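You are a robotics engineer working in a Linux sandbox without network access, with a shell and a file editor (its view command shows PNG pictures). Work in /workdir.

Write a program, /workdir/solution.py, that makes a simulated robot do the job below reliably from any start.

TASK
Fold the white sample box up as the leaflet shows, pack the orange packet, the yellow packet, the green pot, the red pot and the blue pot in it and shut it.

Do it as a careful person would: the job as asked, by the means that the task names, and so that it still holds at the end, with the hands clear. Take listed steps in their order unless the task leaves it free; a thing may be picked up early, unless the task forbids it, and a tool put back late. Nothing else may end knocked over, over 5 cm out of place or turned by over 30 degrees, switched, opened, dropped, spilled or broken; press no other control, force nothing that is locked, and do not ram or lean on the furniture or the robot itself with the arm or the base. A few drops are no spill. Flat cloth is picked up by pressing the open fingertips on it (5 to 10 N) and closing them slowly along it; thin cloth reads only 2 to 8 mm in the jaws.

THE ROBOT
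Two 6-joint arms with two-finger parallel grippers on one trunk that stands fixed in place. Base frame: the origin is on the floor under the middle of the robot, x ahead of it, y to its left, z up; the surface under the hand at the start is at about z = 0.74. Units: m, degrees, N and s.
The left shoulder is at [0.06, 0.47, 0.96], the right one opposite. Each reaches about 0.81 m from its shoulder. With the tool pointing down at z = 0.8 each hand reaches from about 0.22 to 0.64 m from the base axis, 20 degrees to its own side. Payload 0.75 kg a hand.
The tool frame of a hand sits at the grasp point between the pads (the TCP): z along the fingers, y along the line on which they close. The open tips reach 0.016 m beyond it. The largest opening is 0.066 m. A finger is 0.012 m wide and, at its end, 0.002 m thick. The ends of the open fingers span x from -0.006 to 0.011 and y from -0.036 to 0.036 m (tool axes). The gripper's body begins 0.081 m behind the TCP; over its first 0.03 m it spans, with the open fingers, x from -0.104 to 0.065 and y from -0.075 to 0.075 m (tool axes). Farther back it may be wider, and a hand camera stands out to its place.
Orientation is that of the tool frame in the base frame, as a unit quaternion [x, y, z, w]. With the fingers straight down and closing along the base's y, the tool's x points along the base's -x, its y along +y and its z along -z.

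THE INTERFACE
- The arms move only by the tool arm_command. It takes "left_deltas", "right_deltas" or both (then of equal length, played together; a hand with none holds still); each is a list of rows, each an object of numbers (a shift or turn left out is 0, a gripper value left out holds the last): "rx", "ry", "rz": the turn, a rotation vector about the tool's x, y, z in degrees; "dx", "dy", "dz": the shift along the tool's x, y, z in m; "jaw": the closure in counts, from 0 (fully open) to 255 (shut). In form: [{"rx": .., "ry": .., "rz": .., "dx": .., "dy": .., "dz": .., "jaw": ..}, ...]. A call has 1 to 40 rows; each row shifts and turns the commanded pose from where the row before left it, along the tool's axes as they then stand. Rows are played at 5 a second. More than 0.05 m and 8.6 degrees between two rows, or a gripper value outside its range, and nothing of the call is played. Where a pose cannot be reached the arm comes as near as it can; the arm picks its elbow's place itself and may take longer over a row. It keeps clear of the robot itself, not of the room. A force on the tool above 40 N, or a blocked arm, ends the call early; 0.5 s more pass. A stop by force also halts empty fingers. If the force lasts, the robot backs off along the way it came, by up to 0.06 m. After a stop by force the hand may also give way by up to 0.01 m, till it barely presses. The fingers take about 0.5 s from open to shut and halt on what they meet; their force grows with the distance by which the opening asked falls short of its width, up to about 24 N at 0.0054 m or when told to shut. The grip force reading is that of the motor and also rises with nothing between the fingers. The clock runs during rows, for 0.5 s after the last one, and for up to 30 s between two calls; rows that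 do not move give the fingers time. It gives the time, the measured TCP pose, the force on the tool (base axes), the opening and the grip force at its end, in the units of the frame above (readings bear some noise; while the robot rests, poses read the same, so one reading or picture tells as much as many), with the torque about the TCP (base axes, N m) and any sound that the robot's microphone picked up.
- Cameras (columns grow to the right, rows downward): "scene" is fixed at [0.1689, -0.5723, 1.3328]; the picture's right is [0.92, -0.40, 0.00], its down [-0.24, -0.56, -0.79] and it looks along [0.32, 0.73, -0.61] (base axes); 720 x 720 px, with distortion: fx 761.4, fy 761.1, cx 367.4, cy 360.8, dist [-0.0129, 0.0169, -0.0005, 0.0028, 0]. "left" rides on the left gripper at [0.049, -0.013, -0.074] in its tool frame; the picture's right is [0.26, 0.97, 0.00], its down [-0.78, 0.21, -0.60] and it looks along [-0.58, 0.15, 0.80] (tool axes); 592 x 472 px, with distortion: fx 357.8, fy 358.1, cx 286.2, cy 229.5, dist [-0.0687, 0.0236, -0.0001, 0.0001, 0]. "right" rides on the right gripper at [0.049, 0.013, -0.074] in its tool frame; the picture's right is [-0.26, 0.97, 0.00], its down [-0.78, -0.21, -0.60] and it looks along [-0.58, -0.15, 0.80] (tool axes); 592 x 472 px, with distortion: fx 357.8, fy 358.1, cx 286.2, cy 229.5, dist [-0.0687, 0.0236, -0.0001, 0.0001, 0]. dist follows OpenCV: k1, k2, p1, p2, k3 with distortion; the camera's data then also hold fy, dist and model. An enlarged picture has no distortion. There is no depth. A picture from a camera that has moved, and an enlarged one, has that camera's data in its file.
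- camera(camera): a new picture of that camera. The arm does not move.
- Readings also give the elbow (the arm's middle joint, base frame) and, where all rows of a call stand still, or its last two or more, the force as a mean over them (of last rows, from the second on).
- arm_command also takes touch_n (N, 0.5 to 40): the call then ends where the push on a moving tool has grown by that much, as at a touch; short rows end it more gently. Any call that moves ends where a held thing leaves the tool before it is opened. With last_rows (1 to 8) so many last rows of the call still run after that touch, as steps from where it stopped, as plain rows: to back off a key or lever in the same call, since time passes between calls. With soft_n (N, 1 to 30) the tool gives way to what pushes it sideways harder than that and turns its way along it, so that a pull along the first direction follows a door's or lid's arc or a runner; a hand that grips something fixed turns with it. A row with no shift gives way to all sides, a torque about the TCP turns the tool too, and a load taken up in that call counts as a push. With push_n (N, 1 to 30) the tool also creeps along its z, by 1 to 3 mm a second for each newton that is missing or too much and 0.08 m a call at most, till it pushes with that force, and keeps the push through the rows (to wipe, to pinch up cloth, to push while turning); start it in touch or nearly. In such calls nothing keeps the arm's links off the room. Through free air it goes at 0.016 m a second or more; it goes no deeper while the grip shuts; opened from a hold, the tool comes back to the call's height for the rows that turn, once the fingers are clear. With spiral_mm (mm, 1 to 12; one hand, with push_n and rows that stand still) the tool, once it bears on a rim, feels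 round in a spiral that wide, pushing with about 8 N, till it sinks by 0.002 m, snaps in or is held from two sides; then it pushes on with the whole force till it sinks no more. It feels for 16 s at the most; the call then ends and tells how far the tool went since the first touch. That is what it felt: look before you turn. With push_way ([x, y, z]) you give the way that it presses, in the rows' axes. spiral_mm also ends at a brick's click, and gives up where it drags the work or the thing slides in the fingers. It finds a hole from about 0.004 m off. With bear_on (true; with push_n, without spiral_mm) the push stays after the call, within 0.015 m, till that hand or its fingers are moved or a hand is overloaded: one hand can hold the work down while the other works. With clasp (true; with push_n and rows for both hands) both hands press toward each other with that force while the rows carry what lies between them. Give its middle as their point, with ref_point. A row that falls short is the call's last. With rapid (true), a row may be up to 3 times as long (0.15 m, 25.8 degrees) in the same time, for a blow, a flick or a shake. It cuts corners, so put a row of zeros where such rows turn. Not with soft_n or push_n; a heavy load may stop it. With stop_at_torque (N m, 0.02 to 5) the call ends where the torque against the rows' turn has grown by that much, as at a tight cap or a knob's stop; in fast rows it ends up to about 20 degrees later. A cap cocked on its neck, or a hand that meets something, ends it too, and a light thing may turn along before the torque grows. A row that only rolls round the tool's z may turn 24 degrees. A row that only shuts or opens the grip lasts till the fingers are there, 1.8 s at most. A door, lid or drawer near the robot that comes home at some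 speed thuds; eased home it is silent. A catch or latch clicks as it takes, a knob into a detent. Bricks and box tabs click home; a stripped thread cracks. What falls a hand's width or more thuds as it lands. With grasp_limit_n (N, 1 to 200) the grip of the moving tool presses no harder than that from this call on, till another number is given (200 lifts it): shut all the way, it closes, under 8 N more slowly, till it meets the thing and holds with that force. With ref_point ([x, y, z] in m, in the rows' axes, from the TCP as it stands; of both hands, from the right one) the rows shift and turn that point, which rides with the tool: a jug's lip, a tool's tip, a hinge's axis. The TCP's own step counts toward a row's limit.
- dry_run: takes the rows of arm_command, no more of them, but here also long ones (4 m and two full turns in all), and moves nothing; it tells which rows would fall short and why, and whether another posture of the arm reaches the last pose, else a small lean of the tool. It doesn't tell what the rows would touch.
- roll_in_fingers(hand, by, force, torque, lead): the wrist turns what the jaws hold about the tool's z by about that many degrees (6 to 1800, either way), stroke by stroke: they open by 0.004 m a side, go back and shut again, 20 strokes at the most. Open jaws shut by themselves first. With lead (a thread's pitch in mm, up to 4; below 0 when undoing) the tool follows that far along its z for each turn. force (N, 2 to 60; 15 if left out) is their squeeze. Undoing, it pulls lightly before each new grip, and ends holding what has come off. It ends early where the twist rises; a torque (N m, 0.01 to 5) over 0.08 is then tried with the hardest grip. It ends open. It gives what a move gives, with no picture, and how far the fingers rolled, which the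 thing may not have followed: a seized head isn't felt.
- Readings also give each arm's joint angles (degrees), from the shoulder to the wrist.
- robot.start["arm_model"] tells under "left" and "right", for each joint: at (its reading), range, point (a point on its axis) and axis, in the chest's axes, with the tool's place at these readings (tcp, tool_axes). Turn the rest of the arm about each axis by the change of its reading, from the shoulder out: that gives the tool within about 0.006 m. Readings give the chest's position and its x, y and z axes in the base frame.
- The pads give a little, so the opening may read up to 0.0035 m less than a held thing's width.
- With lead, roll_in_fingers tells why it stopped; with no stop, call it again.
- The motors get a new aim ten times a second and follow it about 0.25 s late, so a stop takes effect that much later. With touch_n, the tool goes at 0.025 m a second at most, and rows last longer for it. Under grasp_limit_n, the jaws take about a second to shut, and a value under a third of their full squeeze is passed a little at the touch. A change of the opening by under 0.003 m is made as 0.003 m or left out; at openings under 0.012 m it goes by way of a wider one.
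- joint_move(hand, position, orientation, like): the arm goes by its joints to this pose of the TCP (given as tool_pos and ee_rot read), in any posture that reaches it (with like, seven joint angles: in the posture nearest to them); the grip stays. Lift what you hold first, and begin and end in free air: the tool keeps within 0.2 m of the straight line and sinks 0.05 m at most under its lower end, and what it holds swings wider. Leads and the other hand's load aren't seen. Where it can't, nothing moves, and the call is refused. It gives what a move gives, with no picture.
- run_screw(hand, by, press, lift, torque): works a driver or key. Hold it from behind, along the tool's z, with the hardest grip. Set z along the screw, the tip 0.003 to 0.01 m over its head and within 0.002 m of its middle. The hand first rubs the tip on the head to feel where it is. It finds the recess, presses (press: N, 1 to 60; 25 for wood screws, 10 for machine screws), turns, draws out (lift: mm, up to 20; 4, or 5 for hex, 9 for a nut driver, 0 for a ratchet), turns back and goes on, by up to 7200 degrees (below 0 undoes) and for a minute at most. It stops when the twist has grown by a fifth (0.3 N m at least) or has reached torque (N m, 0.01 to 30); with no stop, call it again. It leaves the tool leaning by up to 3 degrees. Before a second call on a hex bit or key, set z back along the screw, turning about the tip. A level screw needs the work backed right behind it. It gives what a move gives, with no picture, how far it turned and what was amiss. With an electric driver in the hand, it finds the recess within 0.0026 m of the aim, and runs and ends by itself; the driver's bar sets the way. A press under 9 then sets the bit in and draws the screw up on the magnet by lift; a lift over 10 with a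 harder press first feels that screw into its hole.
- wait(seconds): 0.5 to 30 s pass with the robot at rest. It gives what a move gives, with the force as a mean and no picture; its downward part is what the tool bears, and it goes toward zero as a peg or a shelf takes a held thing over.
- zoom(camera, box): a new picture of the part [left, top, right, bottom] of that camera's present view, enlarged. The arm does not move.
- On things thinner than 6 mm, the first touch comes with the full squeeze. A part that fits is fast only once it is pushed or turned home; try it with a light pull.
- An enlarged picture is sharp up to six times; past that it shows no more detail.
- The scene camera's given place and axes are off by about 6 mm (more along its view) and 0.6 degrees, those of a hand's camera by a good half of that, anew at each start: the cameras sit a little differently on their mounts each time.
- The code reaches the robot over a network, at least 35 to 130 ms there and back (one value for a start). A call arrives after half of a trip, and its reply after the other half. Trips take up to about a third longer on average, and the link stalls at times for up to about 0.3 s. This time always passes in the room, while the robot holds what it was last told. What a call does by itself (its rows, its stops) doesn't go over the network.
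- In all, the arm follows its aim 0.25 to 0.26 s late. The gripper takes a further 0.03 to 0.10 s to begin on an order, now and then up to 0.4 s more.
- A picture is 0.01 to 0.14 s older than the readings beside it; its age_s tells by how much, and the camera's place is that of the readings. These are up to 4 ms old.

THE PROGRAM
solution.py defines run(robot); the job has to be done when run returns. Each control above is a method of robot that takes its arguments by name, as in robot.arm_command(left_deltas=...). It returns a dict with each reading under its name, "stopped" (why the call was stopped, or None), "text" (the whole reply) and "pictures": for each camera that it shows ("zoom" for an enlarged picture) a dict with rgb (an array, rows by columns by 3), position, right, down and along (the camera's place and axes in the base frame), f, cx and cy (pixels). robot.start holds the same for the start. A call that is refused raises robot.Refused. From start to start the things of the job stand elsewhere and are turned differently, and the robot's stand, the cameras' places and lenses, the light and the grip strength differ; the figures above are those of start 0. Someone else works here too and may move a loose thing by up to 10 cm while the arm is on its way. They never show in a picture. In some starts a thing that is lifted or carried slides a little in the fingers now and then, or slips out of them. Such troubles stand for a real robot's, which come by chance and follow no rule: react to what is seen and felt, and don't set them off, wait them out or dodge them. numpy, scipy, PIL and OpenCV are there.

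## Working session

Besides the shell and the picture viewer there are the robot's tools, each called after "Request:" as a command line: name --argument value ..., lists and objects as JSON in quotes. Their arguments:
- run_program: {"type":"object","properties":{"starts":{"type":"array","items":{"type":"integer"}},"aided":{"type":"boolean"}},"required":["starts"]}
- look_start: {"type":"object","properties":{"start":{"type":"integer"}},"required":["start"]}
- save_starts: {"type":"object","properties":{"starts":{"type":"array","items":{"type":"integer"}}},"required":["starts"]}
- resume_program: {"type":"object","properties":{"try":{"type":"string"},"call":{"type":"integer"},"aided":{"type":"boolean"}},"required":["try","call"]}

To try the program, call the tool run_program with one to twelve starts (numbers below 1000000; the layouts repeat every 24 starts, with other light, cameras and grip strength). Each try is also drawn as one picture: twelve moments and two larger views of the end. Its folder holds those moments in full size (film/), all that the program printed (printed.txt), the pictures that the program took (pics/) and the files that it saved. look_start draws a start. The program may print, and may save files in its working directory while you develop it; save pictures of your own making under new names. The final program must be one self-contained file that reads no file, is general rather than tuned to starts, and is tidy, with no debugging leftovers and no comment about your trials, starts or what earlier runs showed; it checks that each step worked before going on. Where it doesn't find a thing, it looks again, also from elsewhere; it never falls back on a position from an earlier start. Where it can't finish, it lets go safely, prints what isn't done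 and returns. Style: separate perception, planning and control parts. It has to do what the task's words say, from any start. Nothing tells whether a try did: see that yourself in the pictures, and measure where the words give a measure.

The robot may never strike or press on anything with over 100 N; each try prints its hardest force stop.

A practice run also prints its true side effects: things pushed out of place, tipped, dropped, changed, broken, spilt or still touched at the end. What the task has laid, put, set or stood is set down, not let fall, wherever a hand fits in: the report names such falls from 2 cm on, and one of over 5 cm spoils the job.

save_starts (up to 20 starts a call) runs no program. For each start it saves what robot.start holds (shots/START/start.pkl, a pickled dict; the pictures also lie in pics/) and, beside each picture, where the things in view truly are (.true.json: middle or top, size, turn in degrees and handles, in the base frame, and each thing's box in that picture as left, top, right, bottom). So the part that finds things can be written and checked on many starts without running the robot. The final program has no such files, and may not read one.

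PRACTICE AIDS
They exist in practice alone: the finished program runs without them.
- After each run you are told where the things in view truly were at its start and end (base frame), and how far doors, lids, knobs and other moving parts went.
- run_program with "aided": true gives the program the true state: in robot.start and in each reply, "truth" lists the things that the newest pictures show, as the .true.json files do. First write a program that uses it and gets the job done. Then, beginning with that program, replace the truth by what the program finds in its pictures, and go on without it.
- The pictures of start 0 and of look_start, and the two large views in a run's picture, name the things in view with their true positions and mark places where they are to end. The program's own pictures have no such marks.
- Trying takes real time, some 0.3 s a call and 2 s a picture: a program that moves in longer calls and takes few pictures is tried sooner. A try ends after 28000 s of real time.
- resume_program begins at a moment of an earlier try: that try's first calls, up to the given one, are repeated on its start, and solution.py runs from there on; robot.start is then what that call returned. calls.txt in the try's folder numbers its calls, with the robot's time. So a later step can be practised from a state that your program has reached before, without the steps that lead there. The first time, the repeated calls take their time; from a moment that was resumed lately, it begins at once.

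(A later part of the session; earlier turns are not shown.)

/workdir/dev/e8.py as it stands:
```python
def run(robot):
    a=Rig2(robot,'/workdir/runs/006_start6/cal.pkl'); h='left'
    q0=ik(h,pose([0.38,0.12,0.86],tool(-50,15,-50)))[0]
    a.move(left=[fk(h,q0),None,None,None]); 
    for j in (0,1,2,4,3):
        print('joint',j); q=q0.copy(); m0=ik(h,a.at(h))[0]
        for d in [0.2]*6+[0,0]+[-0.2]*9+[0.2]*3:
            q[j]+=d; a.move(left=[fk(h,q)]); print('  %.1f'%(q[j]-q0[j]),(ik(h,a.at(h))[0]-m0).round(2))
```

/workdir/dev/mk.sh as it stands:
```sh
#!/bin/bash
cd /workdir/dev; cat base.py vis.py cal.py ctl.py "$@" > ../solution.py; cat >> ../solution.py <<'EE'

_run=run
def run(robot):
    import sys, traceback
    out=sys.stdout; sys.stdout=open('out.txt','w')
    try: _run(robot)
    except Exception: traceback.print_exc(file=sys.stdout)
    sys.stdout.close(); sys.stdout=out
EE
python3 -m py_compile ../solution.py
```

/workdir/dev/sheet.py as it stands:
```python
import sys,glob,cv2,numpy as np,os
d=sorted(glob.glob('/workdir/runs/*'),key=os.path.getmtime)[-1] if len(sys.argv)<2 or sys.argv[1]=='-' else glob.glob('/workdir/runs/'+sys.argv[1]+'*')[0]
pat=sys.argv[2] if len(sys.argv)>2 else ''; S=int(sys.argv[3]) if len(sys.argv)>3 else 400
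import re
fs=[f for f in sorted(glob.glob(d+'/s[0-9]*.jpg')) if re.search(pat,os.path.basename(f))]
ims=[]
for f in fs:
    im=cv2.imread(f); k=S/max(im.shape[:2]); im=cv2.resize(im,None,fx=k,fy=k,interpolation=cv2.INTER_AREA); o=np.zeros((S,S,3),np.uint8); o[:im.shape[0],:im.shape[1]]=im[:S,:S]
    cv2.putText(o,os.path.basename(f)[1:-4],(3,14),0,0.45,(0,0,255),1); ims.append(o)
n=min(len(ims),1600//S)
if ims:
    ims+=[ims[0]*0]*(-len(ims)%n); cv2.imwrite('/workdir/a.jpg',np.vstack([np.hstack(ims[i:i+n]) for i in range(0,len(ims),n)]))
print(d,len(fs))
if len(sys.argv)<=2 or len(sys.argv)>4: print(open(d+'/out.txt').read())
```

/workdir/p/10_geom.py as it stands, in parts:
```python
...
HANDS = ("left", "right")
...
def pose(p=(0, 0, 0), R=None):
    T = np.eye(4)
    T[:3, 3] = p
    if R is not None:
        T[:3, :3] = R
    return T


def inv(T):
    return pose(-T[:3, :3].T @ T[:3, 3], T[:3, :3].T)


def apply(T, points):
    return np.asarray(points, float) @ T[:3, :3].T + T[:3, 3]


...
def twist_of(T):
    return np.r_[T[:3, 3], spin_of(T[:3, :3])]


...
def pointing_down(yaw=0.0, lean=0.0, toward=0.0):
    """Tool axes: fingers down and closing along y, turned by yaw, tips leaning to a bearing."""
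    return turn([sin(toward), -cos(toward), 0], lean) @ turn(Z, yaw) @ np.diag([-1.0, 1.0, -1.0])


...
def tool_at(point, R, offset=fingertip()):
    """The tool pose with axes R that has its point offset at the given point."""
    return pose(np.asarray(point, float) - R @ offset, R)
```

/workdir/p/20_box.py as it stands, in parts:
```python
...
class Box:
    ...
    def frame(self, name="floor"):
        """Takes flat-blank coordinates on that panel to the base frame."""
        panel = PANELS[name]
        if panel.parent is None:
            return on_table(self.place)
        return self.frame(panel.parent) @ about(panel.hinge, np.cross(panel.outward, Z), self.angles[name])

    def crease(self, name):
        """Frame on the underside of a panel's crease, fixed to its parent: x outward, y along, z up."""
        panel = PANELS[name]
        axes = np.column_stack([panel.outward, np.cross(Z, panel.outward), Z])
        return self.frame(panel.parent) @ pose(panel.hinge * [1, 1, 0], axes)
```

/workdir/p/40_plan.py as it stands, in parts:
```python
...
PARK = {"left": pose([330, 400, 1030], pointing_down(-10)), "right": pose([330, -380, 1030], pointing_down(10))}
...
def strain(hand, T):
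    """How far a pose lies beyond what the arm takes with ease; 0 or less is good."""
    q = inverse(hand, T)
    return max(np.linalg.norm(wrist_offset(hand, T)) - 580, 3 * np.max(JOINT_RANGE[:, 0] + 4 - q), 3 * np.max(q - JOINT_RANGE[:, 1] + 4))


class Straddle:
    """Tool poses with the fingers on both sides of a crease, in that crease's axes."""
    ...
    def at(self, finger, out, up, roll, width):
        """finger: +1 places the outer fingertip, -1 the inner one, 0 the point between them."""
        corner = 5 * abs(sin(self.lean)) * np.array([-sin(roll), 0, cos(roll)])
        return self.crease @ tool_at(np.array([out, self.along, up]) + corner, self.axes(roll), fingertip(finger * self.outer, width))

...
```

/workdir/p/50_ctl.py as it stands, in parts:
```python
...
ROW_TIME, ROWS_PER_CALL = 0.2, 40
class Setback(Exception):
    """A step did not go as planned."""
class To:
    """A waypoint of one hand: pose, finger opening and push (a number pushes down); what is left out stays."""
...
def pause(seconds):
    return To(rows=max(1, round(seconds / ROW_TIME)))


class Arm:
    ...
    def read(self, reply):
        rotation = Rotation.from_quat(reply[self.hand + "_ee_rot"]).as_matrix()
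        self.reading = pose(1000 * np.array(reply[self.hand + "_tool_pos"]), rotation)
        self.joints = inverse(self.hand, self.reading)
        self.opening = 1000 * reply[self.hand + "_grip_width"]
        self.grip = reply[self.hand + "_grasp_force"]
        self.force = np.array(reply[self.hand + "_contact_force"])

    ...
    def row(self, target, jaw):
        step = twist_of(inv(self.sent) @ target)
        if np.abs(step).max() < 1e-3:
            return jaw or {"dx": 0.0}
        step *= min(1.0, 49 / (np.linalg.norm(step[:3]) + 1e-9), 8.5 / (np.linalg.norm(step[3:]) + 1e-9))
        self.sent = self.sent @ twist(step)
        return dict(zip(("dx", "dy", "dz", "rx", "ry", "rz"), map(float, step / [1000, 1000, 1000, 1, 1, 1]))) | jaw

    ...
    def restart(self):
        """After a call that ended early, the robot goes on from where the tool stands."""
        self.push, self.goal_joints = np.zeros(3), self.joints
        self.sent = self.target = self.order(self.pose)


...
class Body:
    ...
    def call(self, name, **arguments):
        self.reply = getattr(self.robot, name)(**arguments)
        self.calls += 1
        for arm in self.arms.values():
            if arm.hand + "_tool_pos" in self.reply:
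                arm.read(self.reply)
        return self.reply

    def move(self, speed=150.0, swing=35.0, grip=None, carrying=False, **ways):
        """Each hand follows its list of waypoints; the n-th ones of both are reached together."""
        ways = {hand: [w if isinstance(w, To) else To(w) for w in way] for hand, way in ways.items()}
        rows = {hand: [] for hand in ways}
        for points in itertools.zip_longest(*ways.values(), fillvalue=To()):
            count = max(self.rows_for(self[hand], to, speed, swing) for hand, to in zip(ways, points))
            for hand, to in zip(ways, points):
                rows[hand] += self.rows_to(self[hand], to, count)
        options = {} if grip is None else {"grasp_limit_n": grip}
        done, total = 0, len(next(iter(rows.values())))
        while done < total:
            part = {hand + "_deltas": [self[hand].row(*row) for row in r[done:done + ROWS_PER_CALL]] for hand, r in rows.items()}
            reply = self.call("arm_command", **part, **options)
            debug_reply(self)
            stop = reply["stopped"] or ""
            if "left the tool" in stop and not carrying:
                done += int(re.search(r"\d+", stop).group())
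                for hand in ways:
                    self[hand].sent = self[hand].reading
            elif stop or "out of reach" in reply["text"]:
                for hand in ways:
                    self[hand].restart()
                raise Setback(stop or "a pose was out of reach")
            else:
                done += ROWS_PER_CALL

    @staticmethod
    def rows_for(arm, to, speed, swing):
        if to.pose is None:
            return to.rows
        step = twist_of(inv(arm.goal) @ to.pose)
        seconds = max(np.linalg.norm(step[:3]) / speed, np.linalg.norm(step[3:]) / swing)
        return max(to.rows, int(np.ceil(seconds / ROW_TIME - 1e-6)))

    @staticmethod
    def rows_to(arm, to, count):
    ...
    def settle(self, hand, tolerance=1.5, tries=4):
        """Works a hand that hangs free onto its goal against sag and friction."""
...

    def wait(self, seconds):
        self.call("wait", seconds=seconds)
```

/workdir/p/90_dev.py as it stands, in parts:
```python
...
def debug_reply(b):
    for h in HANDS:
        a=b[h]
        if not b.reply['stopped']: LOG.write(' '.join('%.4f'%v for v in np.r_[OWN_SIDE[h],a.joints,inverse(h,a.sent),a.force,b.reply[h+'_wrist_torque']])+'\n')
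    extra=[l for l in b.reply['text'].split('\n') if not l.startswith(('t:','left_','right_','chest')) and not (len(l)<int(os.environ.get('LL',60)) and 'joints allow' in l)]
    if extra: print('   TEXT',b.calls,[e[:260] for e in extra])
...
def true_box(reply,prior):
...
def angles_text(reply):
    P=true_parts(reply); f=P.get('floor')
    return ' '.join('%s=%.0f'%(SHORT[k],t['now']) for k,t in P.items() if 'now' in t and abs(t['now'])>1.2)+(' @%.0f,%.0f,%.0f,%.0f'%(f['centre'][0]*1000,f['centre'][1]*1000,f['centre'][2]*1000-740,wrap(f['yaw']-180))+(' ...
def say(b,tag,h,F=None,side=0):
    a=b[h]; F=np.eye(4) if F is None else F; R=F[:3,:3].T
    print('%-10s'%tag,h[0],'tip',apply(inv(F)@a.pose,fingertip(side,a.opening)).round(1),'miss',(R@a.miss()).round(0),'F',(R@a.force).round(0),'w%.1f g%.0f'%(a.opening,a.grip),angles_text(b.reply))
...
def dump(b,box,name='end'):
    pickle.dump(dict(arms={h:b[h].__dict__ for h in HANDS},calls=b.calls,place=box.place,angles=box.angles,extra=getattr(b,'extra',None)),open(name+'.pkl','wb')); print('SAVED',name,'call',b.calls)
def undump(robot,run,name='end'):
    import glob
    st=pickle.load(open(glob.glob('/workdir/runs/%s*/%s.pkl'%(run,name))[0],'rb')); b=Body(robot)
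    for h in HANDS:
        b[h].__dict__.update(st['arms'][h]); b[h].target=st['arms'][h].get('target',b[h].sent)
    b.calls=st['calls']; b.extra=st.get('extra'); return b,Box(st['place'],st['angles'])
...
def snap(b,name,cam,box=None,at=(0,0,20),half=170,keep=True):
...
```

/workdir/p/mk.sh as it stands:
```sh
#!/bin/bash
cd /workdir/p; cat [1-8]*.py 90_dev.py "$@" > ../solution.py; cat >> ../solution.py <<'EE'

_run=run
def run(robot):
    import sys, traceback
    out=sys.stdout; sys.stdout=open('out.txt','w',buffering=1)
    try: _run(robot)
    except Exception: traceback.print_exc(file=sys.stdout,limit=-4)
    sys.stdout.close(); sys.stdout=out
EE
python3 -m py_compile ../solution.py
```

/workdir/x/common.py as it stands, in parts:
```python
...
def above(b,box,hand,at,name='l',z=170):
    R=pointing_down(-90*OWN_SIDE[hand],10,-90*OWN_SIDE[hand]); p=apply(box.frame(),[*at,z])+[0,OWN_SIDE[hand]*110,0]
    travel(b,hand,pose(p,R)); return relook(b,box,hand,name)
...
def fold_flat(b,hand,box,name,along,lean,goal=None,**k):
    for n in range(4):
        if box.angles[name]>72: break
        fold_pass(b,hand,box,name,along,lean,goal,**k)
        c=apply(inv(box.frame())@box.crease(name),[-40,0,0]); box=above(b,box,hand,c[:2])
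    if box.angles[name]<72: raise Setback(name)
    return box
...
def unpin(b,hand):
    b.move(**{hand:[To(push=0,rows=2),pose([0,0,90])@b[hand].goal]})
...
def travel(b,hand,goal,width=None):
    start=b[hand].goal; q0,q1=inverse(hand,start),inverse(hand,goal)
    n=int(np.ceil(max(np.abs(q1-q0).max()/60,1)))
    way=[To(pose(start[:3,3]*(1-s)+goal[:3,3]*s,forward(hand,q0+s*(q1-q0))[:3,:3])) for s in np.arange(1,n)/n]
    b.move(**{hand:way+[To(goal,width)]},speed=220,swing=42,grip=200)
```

```bash
cd /workdir; grep -c '^1' runs/046_start6/joints.txt; tail -33 runs/046_start6/calls.txt | awk '{printf "%s:%s ", $1,$2}'; echo; grep '^-1' runs/046_start6/joints.txt | awk '{printf "%d  ", NR+245; for(i=2;i<=7;i++) printf "%6.2f ", $i-$(i+6); print "|",$14,$15,$16}' | sed -n 6,29p
```

```text
26
245:475.5 246:476.7 247:478.4 248:479.6 249:481.2 250:483.2 251:484.9 252:486.1 253:487.8 254:489.4 255:490.6 256:491.8 257:493.6 258:495.2 259:496.4 260:497.6 261:498.8 262:499.9 263:501.1 264:502.5 265:504.2 266:505.4 267:505.4 268:505.5 269:507.2 270:508.4 271:509.6 272:511.1 273:512.8 274:514.5 275:515.6 276:516.8 277:516.8 
251    0.12  -3.44  -0.76   0.72  -0.14   0.50 | -2.0000 -2.9000 28.9000
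252    0.12  -3.44  -0.76   0.72  -0.14   0.50 | -2.4000 -2.9000 28.7000
253    0.12  -3.44  -0.76   0.72  -0.14   0.50 | -3.1000 -3.7000 29.0000
254    0.06  -3.48  -0.75   0.89  -0.12   0.42 | 0.2000 0.4000 2.1000
255    0.08  -3.50  -0.70   0.94  -0.21   0.23 | -0.5000 -1.1000 0.2000
256    0.08  -3.50  -0.70   0.94  -0.21   0.23 | 0.3000 0.0000 0.0000
257    0.03  -3.51  -0.69   0.92  -0.18   0.21 | -1.1000 -1.2000 0.7000
258    0.03  -3.51  -0.69   0.92  -0.18   0.21 | -0.3000 -0.6000 0.1000
259    0.04  -3.50  -0.71   0.90  -0.18   0.24 | -0.2000 -0.1000 -0.2000
260    0.04  -3.50  -0.71   0.90  -0.18   0.24 | 0.5000 -0.3000 0.4000
261    0.05  -3.51  -0.69   0.92  -0.19   0.22 | 0.1000 -0.6000 -1.0000
262    0.05  -3.51  -0.69   0.92  -0.19   0.22 | -0.3000 -0.9000 0.0000
263    0.05  -3.51  -0.69   0.92  -0.19   0.22 | -0.1000 0.3000 0.3000
264    0.03  -3.49  -0.81   0.57  -0.03   0.60 | 0.1000 -0.6000 -0.5000
265    0.03  -3.49  -0.81   0.57  -0.03   0.60 | 0.4000 0.1000 1.0000
266    0.03  -3.49  -0.79   0.57  -0.00   0.49 | 0.7000 0.3000 -0.9000
267    0.02  -3.51  -0.77   0.59  -0.00   0.46 | 0.2000 0.4000 -0.1000
268   -0.05  -3.50  -0.78   0.58   0.01   0.53 | 0.0000 0.4000 -0.5000
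269   -0.05  -3.50  -0.78   0.58   0.01   0.53 | 0.3000 0.8000 0.5000
270   -0.04  -3.51  -0.76   0.60  -0.00   0.51 | 0.3000 0.7000 -0.3000
271   -0.04  -3.51  -0.76   0.60  -0.00   0.51 | 0.2000 0.3000 0.3000
```

```bash
cd /workdir/p; sed -i "s/not (len(l)<int(os.environ.get('LL',60)) and 'joints allow' in l)/'joints allow' not in l/" 90_dev.py; cd ../x; cat > e14.py <<'E'
def resync(b,hand):
    a=b[hand]; t0=b.reply['t']; r0=a.reading
    b.call('joint_move',hand=hand,position=list(map(float,a.target[:3,3]/1000)),orientation=list(map(float,Rotation.from_matrix(a.target[:3,:3]).as_quat())))
    a.sent=a.target; print('resync',b.reply['t']-t0,twist_of(inv(r0)@a.reading),twist_of(inv(a.sent)@a.reading),a.force); debug_reply(b)
def run(robot):
    b,box=undump(robot,'046'); h='left'; mv=lambda *way,**k: b.move(left=list(way),**k)
    b['right'].sent=b['right'].reading; b.move(right=[To(),To()]); print(b['right'].force)
    box=true_box(b.reply,box)
    S=Straddle(h,box.crease('front wall'),0,0); C=S.crease
    mv(To(width=0,push=0),pause(1),grip=200); say(b,'squeeze',h,C,-S.outer)
    mv(To(width=32,rows=2),S.at(1,3,12,0,32),To(),speed=40); b.settle(h); say(b,'low',h,C,-S.outer)
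    for w in (24,18,12,0):
        mv(To(S.at(1,1.5,12,0,max(w,10)),w,rows=3),pause(.6),grip=200); say(b,'squeeze',h,C,-S.outer)
    snap(b,'sq','scene',box,(0,80,30)); dump(b,box,'sq')
    mv(To(width=30,rows=3),pause(1),pose([0,0,90])@b[h].goal); say(b,'away',h,C,-S.outer); snap(b,'end','scene',box,(0,80,30))
    unpin(b,'right'); resync(b,'right'); b.move(right=[b['right'].goal,To()]); print(twist_of(inv(b['right'].sent)@b['right'].reading)); resync(b,'left'); dump(b,box)
E
cd ../p; ./mk.sh ../x/common.py ../x/e14.py
```

```text
(no output)
```

Request:
resume_program --try "046_start6" --call 277 --aided true

```text
start 6: the program ran to its end; ended at 551 s after 20 calls; force stops 0; side effects: none; picture: runs/048_start6/film.png
truly, at the start (base frame, m): white sample box middle [0.389, 0.011, 0.741], turned -177.0 degrees; orange packet middle [0.598, -0.048, 0.75], turned -99.0 degrees; white sample box inside top [0.389, 0.01, 0.743], turned -177.0 degrees; yellow packet middle [0.607, -0.196, 0.75], turned -97.0 degrees; green pot middle [0.554, 0.194, 0.75], turned -89.0 degrees; red pot middle [0.6, 0.108, 0.75], turned -102.0 degrees; blue pot middle [0.596, 0.031, 0.75], turned -80.0 degrees; white sample box wall top middle [0.382, 0.144, 0.741], turned to -0.0 degrees (shut 90.0, open 0.0); white sample box inner wall middle [0.38, 0.171, 0.741], turned to 0.0 degrees (shut 90.0, open 0.0); white sample box front wall middle [0.383, 0.117, 0.741], turned to -0.0 degrees (shut 90.0, open 0.0); white sample box right front ear middle [0.258, 0.112, 0.741], turned to -0.0 degrees (shut 90.0, open 0.0); white sample box back wall middle [0.395, -0.094, 0.741], turned to -0.0 degrees (shut 90.0, open 0.0); white sample box right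 back ear middle [0.27, -0.101, 0.741], turned to 0.0 degrees (shut 90.0, open 0.0); white sample box lid middle [0.401, -0.195, 0.741], turned to 0.0 degrees (shut 90.0, open 0.0); white sample box right lid wing middle [0.286, -0.204, 0.741], turned to 0.0 degrees (shut 90.0, open 0.0); white sample box right side middle [0.264, 0.004, 0.741], turned to 0.0 degrees (shut 90.0, open 0.0)
truly, at the end (base frame, m): white sample box middle [0.394, 0.062, 0.742], turned 179.0 degrees; orange packet middle [0.598, -0.048, 0.75], turned -99.0 degrees; white sample box inside top [0.394, 0.06, 0.743], turned 179.0 degrees; yellow packet middle [0.607, -0.196, 0.75], turned -97.0 degrees; green pot middle [0.555, 0.194, 0.75], turned -89.0 degrees; red pot middle [0.6, 0.108, 0.75], turned -102.0 degrees; blue pot middle [0.596, 0.031, 0.75], turned -80.0 degrees; white sample box wall top middle [0.396, 0.14, 0.791], turned to 69.7 degrees (shut 90.0, open 0.0); white sample box inner wall middle [0.396, 0.136, 0.768], turned to 108.4 degrees (shut 90.0, open 0.0); white sample box front wall middle [0.396, 0.143, 0.766], turned to 89.8 degrees (shut 90.0, open 0.0); white sample box left front ear middle [0.469, 0.139, 0.766], turned to 89.6 degrees (shut 90.0, open 0.0); white sample box right front ear middle [0.323, 0.141, 0.766], turned to 89.6 degrees (shut 90.0, open 0.0); white sample box left back ear middle [0.47, -0.028, 0.766], turned to 68.3 degrees (shut 90.0, open 0.0); white sample box back wall middle [0.393, -0.044, 0.742], turned to 0.0 degrees (shut 90.0, open 0.0); white sample box right side middle [0.292, 0.064, 0.766], turned to 88.3 degrees (shut 90.0, open 0.0); white sample box left side middle [0.497, 0.06, 0.766], turned to 88.3 degrees (shut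 90.0, open 0.0)
truly, parts that move: white sample box wall top turns from 90 (shut) to 0 (open) degrees: -0 at the start, -0 to 98.3 on the way, 69.7 at the end; white sample box inner wall turns from 90 (shut) to 0 (open) degrees: 0 at the start, 0 to 110 on the way, 108.4 at the end; white sample box front wall turns from 90 (shut) to 0 (open) degrees: -0 at the start, -0 to 90.6 on the way, 89.8 at the end; white sample box right front ear turns from 90 (shut) to 0 (open) degrees: -0 at the start, -0 to 93 on the way, 89.6 at the end; white sample box back wall turns from 90 (shut) to 0 (open) degrees: -0 at the start, -0 to 0.2 on the way, 0 at the end; white sample box right back ear turns from 90 (shut) to 0 (open) degrees: 0 at the start, 0 to 69.8 on the way, 69.6 at the end; white sample box lid turns from 90 (shut) to 0 (open) degrees: 0 at the start, 0 to 0 on the way, 0 at the end; white sample box right lid wing turns from 90 (shut) to 0 (open) degrees: 0 at the start, 0 to 0 on the way, 0 at the end
```

```bash
cd /workdir; python3 dev/sheet.py - '' 500 1
```

```text
/workdir/runs/048_start6 2
[-2.2 -4.7 24. ]
squeeze    l tip [-13.6   1.5  23.8] miss [ 0.  3. -3.] F [ 2.  2. 10.] w18.0 g33 WT=95 IW=64 FW=89 ENF=90 EFF=90 ENB=70 EFB=68 SN=90 @394,65,1,-1
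low        l tip [-26.4  -0.5  11.3] miss [-2.  0.  1.] F [4. 3. 5.] w30.6 g3 IW=57 FW=88 WT=94 EFF=90 ENF=90 ENB=70 EFB=68 SN=90 @394,65,1,-1
   TEXT 285 ['stopped in row 5 (left hand): the held thing left the tool; the commanded pose is now the measured one']
squeeze    l tip [-19.5  -0.7  10.9] miss [-3.  1.  1.] F [-0. -2. -1.] w23.4 g4 IW=72 FW=89 WT=89 EFF=90 ENF=90 ENB=70 EFB=68 SN=89 @395,64,2,-1
squeeze    l tip [-16.4  -1.2  11.1] miss [-1.  1.  1.] F [-1. -3.  0.] w19.5 g12 IW=82 FW=89 WT=83 EFF=90 ENF=90 ENB=70 EFB=68 SN=89 @395,64,2,-1
squeeze    l tip [-11.3  -1.4  11.8] miss [0. 1. 0.] F [-2. -3. -1.] w13.2 g11 IW=103 FW=89 WT=71 EFF=90 ENF=90 ENB=70 EFB=68 SN=88 @395,63,2,-1
squeeze    l tip [-8.  -0.6 12. ] miss [ 0.  1. -0.] F [-3. -2. -0.] w8.4 g17 IW=110 FW=90 WT=70 EFF=90 ENF=90 ENB=70 EFB=68 SN=88 @395,61,2,-1
SAVED sq call 291
away       l tip [-16.9   0.6 100.1] miss [-1. -1.  2.] F [-0.  0. -2.] w29.7 g0 WT=70 ENB=70 EFB=68 IW=108 FW=90 ENF=90 EFF=90 SN=88 @394,62,2,-1
resync 0.8999999999999773 [  7.96 -29.41  23.19   4.23   2.48   0.99] [ 2.15 -9.18  3.31  0.92  0.42  0.86] [-3.8 -4.4  0.6]
[ 2.15 -9.17  3.45  0.92  0.36  0.71]
resync 0.7999999999999545 [-0.29 -0.31 -0.1   0.12 -0.11  0.  ] [ 1.73  3.33  6.86 -0.61  0.6   0.01] [ 0.9  0.8 -0.2]
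SAVED end call 297
```

```bash
cd /workdir/p; python3 - <<'E'
s=open('50_ctl.py').read()
old=s[s.index('        options = {} if grip is None'):s.index('    @staticmethod\n    def rows_for')]
new='''        self.play(rows, carrying, {} if grip is None else {"grasp_limit_n": grip})

    def play(self, rows, carrying, options):
        """Sends the rows. When the robot drops its orders at a lost hold, they are taken up again."""
        while any(rows.values()):
            before = {hand: self[hand].force for hand in HANDS}
            part = {hand + "_deltas": [self[hand].row(*row) for row in r[:ROWS_PER_CALL]] for hand, r in rows.items()}
            reply = self.call("arm_command", **part, **options)
            debug_reply(self)
            stop = reply["stopped"] or ""
            lost = "left the tool" in stop and not carrying
            if (stop and not lost) or "out of reach" in reply["text"]:
                for arm in self.arms.values():
                    arm.restart()
                raise Setback(stop or "a pose was out of reach")
            played = int(re.search(r"\\d+", stop).group()) if lost else ROWS_PER_CALL
            slack = any(np.linalg.norm(self[hand].force - before[hand]) > 12 for hand in HANDS if hand not in rows)
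            rows = {hand: r[played:] for hand, r in rows.items()}
            if lost or slack:
                print('   REANCHOR',lost,slack)
                count = max(2, *map(len, rows.values()))
                for hand, arm in self.arms.items():
                    arm.sent = arm.reading
                    rows[hand] = (rows.get(hand, []) + [(arm.target, {})] * count)[:count]

'''
s=s.replace(old,new)
s=s.replace('''    def wait(self, seconds):''','''    def anchor(self, hand):
        """Gives the order of a hand in free air anew, as an absolute pose."""
        arm = self[hand]
        self.call("joint_move", hand=hand, position=(arm.target[:3, 3] / 1000).tolist(),
                  orientation=Rotation.from_matrix(arm.target[:3, :3]).as_quat().tolist())
        arm.sent = arm.target

    def wait(self, seconds):''')
open('50_ctl.py','w').write(s)
E
cd ../x; cat > e14.py <<'E'
def run(robot):
    b,box=undump(robot,'048','sq'); h='left'; mv=lambda *way,**k: b.move(left=list(way),**k)
    b['right'].sent=b['right'].reading; b.move(right=[To(),To()]); print(b['right'].force)
    box=true_box(b.reply,box)
    S=Straddle(h,box.crease('front wall'),0,0); C=S.crease
    for f in (5,10,15):
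        mv(To(push=f,rows=3),pause(.4)); say(b,'down',h,C,-S.outer)
    snap(b,'sq','scene',box,(0,80,30))
    mv(To(width=30,push=0,rows=3),pause(1),pose([0,0,90])@b[h].goal); say(b,'away',h,C,-S.outer); b.anchor(h)
    unpin(b,'right'); b.anchor('right'); travel(b,'right',PARK['right']); snap(b,'end','scene',box,(0,80,30));  dump(b,box)
E
cd ../p; ./mk.sh ../x/common.py ../x/e14.py
```

```text
(no output)
```

Request:
resume_program --try "048_start6" --call 291 --aided true

```text
start 6: the program ran to its end; ended at 559 s after 12 calls; force stops 0; side effects: none; picture: runs/049_start6/film.png
truly, at the start (base frame, m): white sample box middle [0.389, 0.011, 0.741], turned -177.0 degrees; orange packet middle [0.598, -0.048, 0.75], turned -99.0 degrees; white sample box inside top [0.389, 0.01, 0.743], turned -177.0 degrees; yellow packet middle [0.607, -0.196, 0.75], turned -97.0 degrees; green pot middle [0.554, 0.194, 0.75], turned -89.0 degrees; red pot middle [0.6, 0.108, 0.75], turned -102.0 degrees; blue pot middle [0.596, 0.031, 0.75], turned -80.0 degrees; white sample box wall top middle [0.382, 0.144, 0.741], turned to -0.0 degrees (shut 90.0, open 0.0); white sample box inner wall middle [0.38, 0.171, 0.741], turned to 0.0 degrees (shut 90.0, open 0.0); white sample box front wall middle [0.383, 0.117, 0.741], turned to -0.0 degrees (shut 90.0, open 0.0); white sample box right front ear middle [0.258, 0.112, 0.741], turned to -0.0 degrees (shut 90.0, open 0.0); white sample box back wall middle [0.395, -0.094, 0.741], turned to -0.0 degrees (shut 90.0, open 0.0); white sample box right back ear middle [0.27, -0.101, 0.741], turned to 0.0 degrees (shut 90.0, open 0.0); white sample box lid middle [0.401, -0.195, 0.741],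 turned to 0.0 degrees (shut 90.0, open 0.0); white sample box right lid wing middle [0.286, -0.204, 0.741], turned to 0.0 degrees (shut 90.0, open 0.0); white sample box right side middle [0.264, 0.004, 0.741], turned to 0.0 degrees (shut 90.0, open 0.0)
truly, at the end (base frame, m): white sample box middle [0.394, 0.062, 0.742], turned 179.0 degrees; orange packet middle [0.598, -0.048, 0.75], turned -99.0 degrees; white sample box inside top [0.394, 0.06, 0.743], turned 179.0 degrees; yellow packet middle [0.607, -0.196, 0.75], turned -97.0 degrees; green pot middle [0.555, 0.194, 0.75], turned -89.0 degrees; red pot middle [0.6, 0.108, 0.75], turned -102.0 degrees; blue pot middle [0.596, 0.031, 0.75], turned -80.0 degrees; white sample box wall top middle [0.396, 0.14, 0.79], turned to 76.1 degrees (shut 90.0, open 0.0); white sample box inner wall middle [0.396, 0.137, 0.768], turned to 102.8 degrees (shut 90.0, open 0.0); white sample box front wall middle [0.396, 0.144, 0.766], turned to 89.6 degrees (shut 90.0, open 0.0); white sample box right front ear middle [0.323, 0.141, 0.766], turned to 89.6 degrees (shut 90.0, open 0.0); white sample box left front ear middle [0.468, 0.139, 0.766], turned to 89.6 degrees (shut 90.0, open 0.0); white sample box right side middle [0.292, 0.063, 0.766], turned to 88.5 degrees (shut 90.0, open 0.0); white sample box left side middle [0.496, 0.06, 0.766], turned to 88.5 degrees (shut 90.0, open 0.0); white sample box back wall middle [0.393, -0.044, 0.742], turned to 0.0 degrees (shut 90.0, open 0.0); upright grey clip middle [0.425, -0.41, 0.753], turned -90.0 degrees
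truly, parts that move: white sample box wall top turns from 90 (shut) to 0 (open) degrees: -0 at the start, -0 to 96.3 on the way, 76.1 at the end; white sample box inner wall turns from 90 (shut) to 0 (open) degrees: 0 at the start, 0 to 110 on the way, 102.8 at the end; white sample box front wall turns from 90 (shut) to 0 (open) degrees: -0 at the start, -0 to 90 on the way, 89.6 at the end; white sample box right front ear turns from 90 (shut) to 0 (open) degrees: -0 at the start, -0 to 89.6 on the way, 89.6 at the end; white sample box back wall turns from 90 (shut) to 0 (open) degrees: -0 at the start, -0 to 0.2 on the way, 0 at the end; white sample box right back ear turns from 90 (shut) to 0 (open) degrees: 0 at the start, 0 to 69.6 on the way, 69.6 at the end; white sample box lid turns from 90 (shut) to 0 (open) degrees: 0 at the start, 0 to 0.1 on the way, 0.1 at the end; white sample box right lid wing turns from 90 (shut) to 0 (open) degrees: 0 at the start, 0 to 0 on the way, 0 at the end
```

```bash
cd /workdir; python3 dev/sheet.py - '' 500 1
```

```text
/workdir/runs/049_start6 2
[-1.5 -1.2 22.9]
down       l tip [-4.5  0.5 11.5] miss [0. 0. 1.] F [-6. -6. -0.] w8.4 g17 IW=110 FW=90 WT=70 EFF=90 ENF=90 ENB=70 EFB=68 SN=88 @394,61,1,-1
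down       l tip [-4.4  0.4 11.4] miss [0. 0. 1.] F [-4. -4.  3.] w8.4 g18 IW=110 FW=90 WT=71 EFF=90 ENF=90 ENB=70 EFB=68 SN=88 @394,62,1,-1
down       l tip [-4.3  0.5 11.4] miss [0. 0. 1.] F [-3. -5.  6.] w8.4 g18 IW=109 FW=90 WT=71 EFF=90 ENF=90 ENB=70 EFB=68 SN=88 @394,62,1,-1
away       l tip [-13.2   2.7  97.8] miss [-1. -2.  4.] F [ 0.  1. -2.] w29.7 g0 WT=76 ENB=70 EFB=68 IW=103 FW=90 ENF=90 EFF=90 SN=88 @394,62,1,-1
SAVED end call 303
```

```bash
cd /workdir/x; cat > e15.py <<'E'
def run(robot):
    b,box=undump(robot,'049'); h='left'; mv=lambda *way,**k: b.move(left=list(way),**k)
    box=above(b,box,h,(0,60)); snap(b,'pre','scene',box,(0,80,30),half=120)
    C=box.crease('front wall')
    R=box.frame()[:3,:3]@pointing_down(-90,0,0)
    P=lambda z: tool_at(apply(C,[-5,0,z]),R)
    travel(b,h,P(90),10); mv(P(62),To()); b.settle(h); mv(P(53),To(),speed=30); say(b,'at',h,C)
    for f in (4,8,12,16,20,25):
        mv(To(push=f,rows=2),pause(.4)); say(b,'down',h,C)
    mv(To(push=0,rows=2),P(90)); say(b,'away',h,C); box=above(b,box,h,(0,60)); snap(b,'end','scene',box,(0,80,30),half=120);  dump(b,box)
E
cd ../p; ./mk.sh ../x/common.py ../x/e15.py
```

```text
(no output)
```

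Request:
resume_program --try "049_start6" --call 303 --aided true

```text
start 6: the program ran to its end; ended at 580 s after 21 calls; force stops 0; side effects: none; picture: runs/050_start6/film.png
truly, at the start (base frame, m): white sample box middle [0.389, 0.011, 0.741], turned -177.0 degrees; orange packet middle [0.598, -0.048, 0.75], turned -99.0 degrees; white sample box inside top [0.389, 0.01, 0.743], turned -177.0 degrees; yellow packet middle [0.607, -0.196, 0.75], turned -97.0 degrees; green pot middle [0.554, 0.194, 0.75], turned -89.0 degrees; red pot middle [0.6, 0.108, 0.75], turned -102.0 degrees; blue pot middle [0.596, 0.031, 0.75], turned -80.0 degrees; white sample box wall top middle [0.382, 0.144, 0.741], turned to -0.0 degrees (shut 90.0, open 0.0); white sample box inner wall middle [0.38, 0.171, 0.741], turned to 0.0 degrees (shut 90.0, open 0.0); white sample box front wall middle [0.383, 0.117, 0.741], turned to -0.0 degrees (shut 90.0, open 0.0); white sample box right front ear middle [0.258, 0.112, 0.741], turned to -0.0 degrees (shut 90.0, open 0.0); white sample box back wall middle [0.395, -0.094, 0.741], turned to -0.0 degrees (shut 90.0, open 0.0); white sample box right back ear middle [0.27, -0.101, 0.741], turned to 0.0 degrees (shut 90.0, open 0.0); white sample box lid middle [0.401, -0.195, 0.741], turned to 0.0 degrees (shut 90.0, open 0.0); white sample box right lid wing middle [0.286, -0.204, 0.741], turned to 0.0 degrees (shut 90.0, open 0.0); white sample box right side middle [0.264, 0.004, 0.741], turned to 0.0 degrees (shut 90.0, open 0.0)
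truly, at the end (base frame, m): white sample box middle [0.394, 0.062, 0.742], turned 179.0 degrees; orange packet middle [0.598, -0.048, 0.75], turned -99.0 degrees; yellow packet middle [0.607, -0.196, 0.75], turned -97.0 degrees; green pot middle [0.555, 0.194, 0.75], turned -89.0 degrees; red pot middle [0.6, 0.108, 0.75], turned -102.0 degrees; blue pot middle [0.596, 0.031, 0.75], turned -80.0 degrees; white sample box wall top middle [0.395, 0.141, 0.789], turned to 91.3 degrees (shut 90.0, open 0.0); white sample box front wall middle [0.395, 0.144, 0.766], turned to 89.4 degrees (shut 90.0, open 0.0); white sample box inner wall middle [0.395, 0.137, 0.766], turned to 87.9 degrees (shut 90.0, open 0.0); white sample box right front ear middle [0.323, 0.142, 0.766], turned to 89.6 degrees (shut 90.0, open 0.0); white sample box left front ear middle [0.468, 0.139, 0.766], turned to 89.6 degrees (shut 90.0, open 0.0); white sample box right side middle [0.292, 0.064, 0.766], turned to 89.3 degrees (shut 90.0, open 0.0); white sample box left side middle [0.496, 0.06, 0.766], turned to 89.3 degrees (shut 90.0, open 0.0); upright grey clip middle [0.425, -0.41, 0.753], turned -90.0 degrees; white sample box left back ear middle [0.469, -0.027, 0.766], turned to 68.3 degrees (shut 90.0, open 0.0); upright grey clip middle [0.425, -0.446, 0.753], turned -90.0 degrees
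truly, parts that move: white sample box wall top turns from 90 (shut) to 0 (open) degrees: -0 at the start, -0 to 91.3 on the way, 91.3 at the end; white sample box inner wall turns from 90 (shut) to 0 (open) degrees: 0 at the start, 0 to 110 on the way, 87.9 at the end; white sample box front wall turns from 90 (shut) to 0 (open) degrees: -0 at the start, -0 to 90 on the way, 89.4 at the end; white sample box right front ear turns from 90 (shut) to 0 (open) degrees: -0 at the start, -0 to 89.6 on the way, 89.6 at the end; white sample box back wall turns from 90 (shut) to 0 (open) degrees: -0 at the start, -0.1 to 0.2 on the way, -0.1 at the end; white sample box right back ear turns from 90 (shut) to 0 (open) degrees: 0 at the start, 0 to 69.6 on the way, 69.6 at the end; white sample box lid turns from 90 (shut) to 0 (open) degrees: 0 at the start, 0 to 0 on the way, 0 at the end; white sample box right lid wing turns from 90 (shut) to 0 (open) degrees: 0 at the start, 0 to 0 on the way, 0 at the end
```

```bash
cd /workdir; python3 dev/sheet.py - '' 400 1
```

```text
/workdir/runs/050_start6 4
at         l tip [-4.   1.7 52.5] miss [-1. -2.  1.] F [0. 0. 5.] w9.3 g0 WT=77 IW=102 FW=90 ENF=90 EFF=90 SN=89 SF=89 ENB=70 EFB=68 @394,62,1,-1
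   TEXT 315 ['heard: click, click']
down       l tip [-4.1  1.6 52.1] miss [-1. -2.  1.] F [-2. -2. 13.] w9.3 g0 WT=80 IW=98 FW=90 ENF=90 EFF=90 SN=89 SF=89 ENB=70 EFB=68 @394,62,1,-1
down       l tip [-4.   1.6 52. ] miss [-1. -2.  1.] F [ 1.  1. 16.] w9.6 g0 WT=81 IW=98 FW=90 ENF=90 EFF=90 SN=89 SF=89 ENB=70 EFB=68 @394,62,1,-1
down       l tip [-3.9  1.4 51.7] miss [-1. -2.  1.] F [ 1.  1. 19.] w9.6 g0 WT=84 IW=95 FW=89 ENF=90 EFF=90 SN=89 SF=89 ENB=70 EFB=68 @394,62,2,-1
down       l tip [-3.9  1.5 51.3] miss [-1. -2.  2.] F [-2. -1. 22.] w9.6 g0 WT=87 IW=92 FW=89 ENF=90 EFF=90 SN=89 SF=89 ENB=70 EFB=68 @394,62,2,-1
down       l tip [-4.1  1.6 50.8] miss [-1. -2.  2.] F [-3. -3. 26.] w9.6 g0 WT=90 IW=89 FW=90 ENF=90 EFF=90 SN=89 SF=89 ENB=70 EFB=68 @394,62,2,-1
down       l tip [-4.   1.5 50.7] miss [-1. -2.  2.] F [-2. -2. 32.] w9.6 g0 WT=91 IW=88 FW=89 ENF=90 EFF=90 SN=89 SF=89 ENB=70 EFB=68 @394,62,2,-1
away       l tip [-3.5  3.  82. ] miss [-1. -3.  8.] F [ 1. -0. -2.] w9.6 g0 WT=91 IW=88 FW=89 ENF=90 EFF=90 SN=89 SF=89 ENB=70 EFB=68 @394,62,2,-1
SAVED end call 324
```

View /workdir/a.jpg

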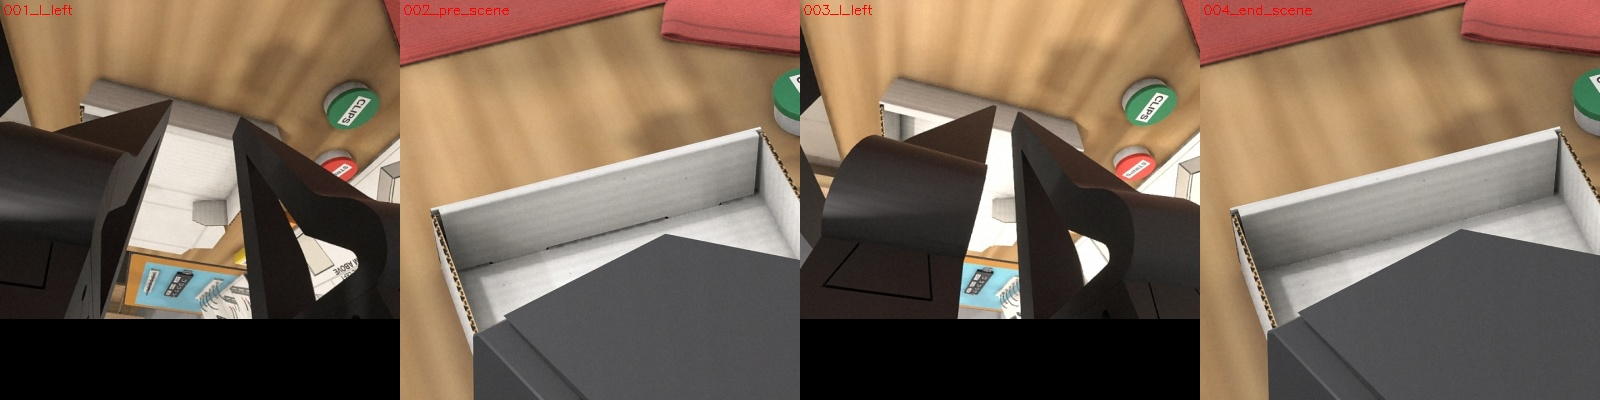

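```bash
cd /workdir/x; cat e8.py | head -30; cat > e16.py <<'E'
def run(robot):
    b,box=undump(robot,'050'); travel(b,'left',PARK['left']); h='right'
    box=above(b,box,h,(0,-200))
    for name,lean in (('far wing',0),('near wing',0),('flap',0)):
        S=Straddle(h,box.crease(name),0,lean)
        print(name,[(l,[round(strain(h,Straddle(h,box.crease(name),0,l).at(-1,-9,3,r,30))) for r in (-6,24,54)]) for l in (-20,-10,0,10,20)])
    for name,lean in (('far wing',0),('near wing',0),('flap',0)):
        box=fold_flat(b,h,box,name,0,lean,hold=4,top=60); print(angles_text(b.reply)); dump(b,box,name.replace(' ',''))
    snap(b,'end','scene',box,(0,-100,30),half=250)
E
cd ../p; ./mk.sh ../x/common.py ../x/e16.py
```

```text
def run(robot):
    b,box=undump(robot,'032'); h='left'; mv=lambda *way,**k: b.move(left=list(way),**k)
    S=Straddle(h,box.crease('front wall'),0,0); C=S.crease; w=24; r0=-42
    A=lambda o,u,r=r0: S.at(1,o,u,r,w)
    H=lambda fw,top,d=25: S.at(0,*chain(fw,top,d),fw+top-90,0)
    mv(To(A(116,90),w),speed=220,swing=42,grip=200)
    pin_floor(b,box,v=-35)
    mv(A(116,10),To()); b.settle(h); mv(A(114,1.5),To(push=4,rows=2),To(),speed=30); say(b,'down',h,C,S.outer)
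    mv(A(98,1.5),To(A(84,2),push=0),A(76,12),A(*chain(22,20,23,1.5)),To(),speed=40); say(b,'under',h,C,S.outer)
    mv(To(H(27,21),0,rows=4),pause(.6),grip=24); say(b,'pinch',h,C,0)
    for way in (((22,40),(15,60)),((10,80),(7,100),(5,120))):
        mv(*[H(*k) for k in way],To(),swing=25); say(b,'bend',h,C,0)
    snap(b,'bent','scene',box,(0,100,30)); b.wait(6)
    mv(H(15,100),H(30,80),H(50,62),To(),swing=25,speed=60); say(b,'raise',h,C,0); snap(b,'raised','scene',box,(0,100,30)); b.wait(3)
    mv(H(28,60),To(width=30,rows=2),H(28,60,80),To(),speed=70,grip=200); say(b,'away',h,C,0)
    snap(b,'rest','scene',box,(0,100,30)); box=relook(b,box,h); dump(b,box,'creased')
    S=Straddle(h,box.crease('front wall'),0,0); C=S.crease
    B=lambda fw,top,d,off=3.5: S.at(-1,*chain(fw,top,d,off),r0,59)
    mv(To(B(28,60,80,30),59),B(28,60,40,18),To()); b.settle(h)
    for k in ((32,64,40),(45,75,42),(62,85,42),(78,92,42)):
        mv(B(*k),To(),speed=60); say(b,'push',h,C,-S.outer)
    snap(b,'push','scene',box,(0,100,30))
    for k in ((85,100,42),(87,115,40),(89,135,38),(90,155,36),(90,170,34)):
        mv(two(box,h,chain(*k,3.5),(1.5+20*cos(k[0]),21)),To(),speed=40); say(b,'roll',h,C,-S.outer); snap(b,'roll','scene',box,(0,80,30))
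    mv(To(width=0),pause(1),grip=200); say(b,'squeeze',h,C,-S.outer); snap(b,'squeeze','scene',box,(0,80,30))
    mv(To(width=30,rows=3),pause(1),pose([0,0,70])@b[h].goal); say(b,'away',h,C,-S.outer); snap(b,'end','scene',box,(0,80,30))
    box=relook(b,box,h); dump(b,box)
```

Request:
resume_program --try "050_start6" --call 324 --aided true

```text
start 6: the program ran to its end; ended at 835 s after 119 calls; force stops 0; side effects: none; picture: runs/051_start6/film.png
truly, at the start (base frame, m): white sample box middle [0.389, 0.011, 0.741], turned -177.0 degrees; orange packet middle [0.598, -0.048, 0.75], turned -99.0 degrees; white sample box inside top [0.389, 0.01, 0.743], turned -177.0 degrees; yellow packet middle [0.607, -0.196, 0.75], turned -97.0 degrees; green pot middle [0.554, 0.194, 0.75], turned -89.0 degrees; red pot middle [0.6, 0.108, 0.75], turned -102.0 degrees; blue pot middle [0.596, 0.031, 0.75], turned -80.0 degrees; white sample box wall top middle [0.382, 0.144, 0.741], turned to -0.0 degrees (shut 90.0, open 0.0); white sample box inner wall middle [0.38, 0.171, 0.741], turned to 0.0 degrees (shut 90.0, open 0.0); white sample box front wall middle [0.383, 0.117, 0.741], turned to -0.0 degrees (shut 90.0, open 0.0); white sample box right front ear middle [0.258, 0.112, 0.741], turned to -0.0 degrees (shut 90.0, open 0.0); white sample box back wall middle [0.395, -0.094, 0.741], turned to -0.0 degrees (shut 90.0, open 0.0); white sample box right back ear middle [0.27, -0.101, 0.741], turned to 0.0 degrees (shut 90.0, open 0.0); white sample box lid middle [0.401, -0.195, 0.741], turned to 0.0 degrees (shut 90.0, open 0.0); white sample box right lid wing middle [0.286, -0.204, 0.741], turned to 0.0 degrees (shut 90.0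, open 0.0); white sample box right side middle [0.264, 0.004, 0.741], turned to 0.0 degrees (shut 90.0, open 0.0)
truly, at the end (base frame, m): white sample box middle [0.397, 0.055, 0.742], turned 177.0 degrees; orange packet middle [0.598, -0.048, 0.75], turned -99.0 degrees; white sample box inside top [0.397, 0.054, 0.743], turned 177.0 degrees; yellow packet middle [0.607, -0.196, 0.75], turned -97.0 degrees; green pot middle [0.555, 0.194, 0.75], turned -89.0 degrees; red pot middle [0.6, 0.108, 0.75], turned -102.0 degrees; blue pot middle [0.596, 0.031, 0.75], turned -80.0 degrees; white sample box lid flap middle [0.381, -0.231, 0.761], turned to 78.8 degrees (shut 90.0, open 0.0); upright grey clip middle [0.425, -0.41, 0.753], turned -90.0 degrees; white sample box lid middle [0.386, -0.151, 0.741], turned to 0.2 degrees (shut 90.0, open 0.0); upright grey clip middle [0.425, -0.446, 0.753], turned -90.0 degrees; white sample box left lid wing middle [0.484, -0.159, 0.76], turned to 83.9 degrees (shut 90.0, open 0.0); white sample box right lid wing middle [0.285, -0.148, 0.76], turned to 78.0 degrees (shut 90.0, open 0.0); white sample box back wall middle [0.391, -0.05, 0.742], turned to -0.2 degrees (shut 90.0, open 0.0); long sample strip middle [0.625, -0.41, 0.768], turned -90.0 degrees; white sample box left back ear middle [0.469, -0.037, 0.766], turned to 68.1 degrees (shut 90.0, open 0.0)
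truly, parts that move: white sample box wall top turns from 90 (shut) to 0 (open) degrees: -0 at the start, -0 to 91.3 on the way, 91.3 at the end; white sample box inner wall turns from 90 (shut) to 0 (open) degrees: 0 at the start, 0 to 102.8 on the way, 87.9 at the end; white sample box front wall turns from 90 (shut) to 0 (open) degrees: -0 at the start, -0 to 89.6 on the way, 89.4 at the end; white sample box right front ear turns from 90 (shut) to 0 (open) degrees: -0 at the start, -0 to 89.6 on the way, 89.6 at the end; white sample box back wall turns from 90 (shut) to 0 (open) degrees: -0 at the start, -0.2 to 1.8 on the way, -0.2 at the end; white sample box right back ear turns from 90 (shut) to 0 (open) degrees: 0 at the start, 0 to 69.6 on the way, 69.5 at the end; white sample box lid turns from 90 (shut) to 0 (open) degrees: 0 at the start, -0.1 to 7.8 on the way, 0.2 at the end; white sample box right lid wing turns from 90 (shut) to 0 (open) degrees: 0 at the start, 0 to 134.3 on the way, 78 at the end
```

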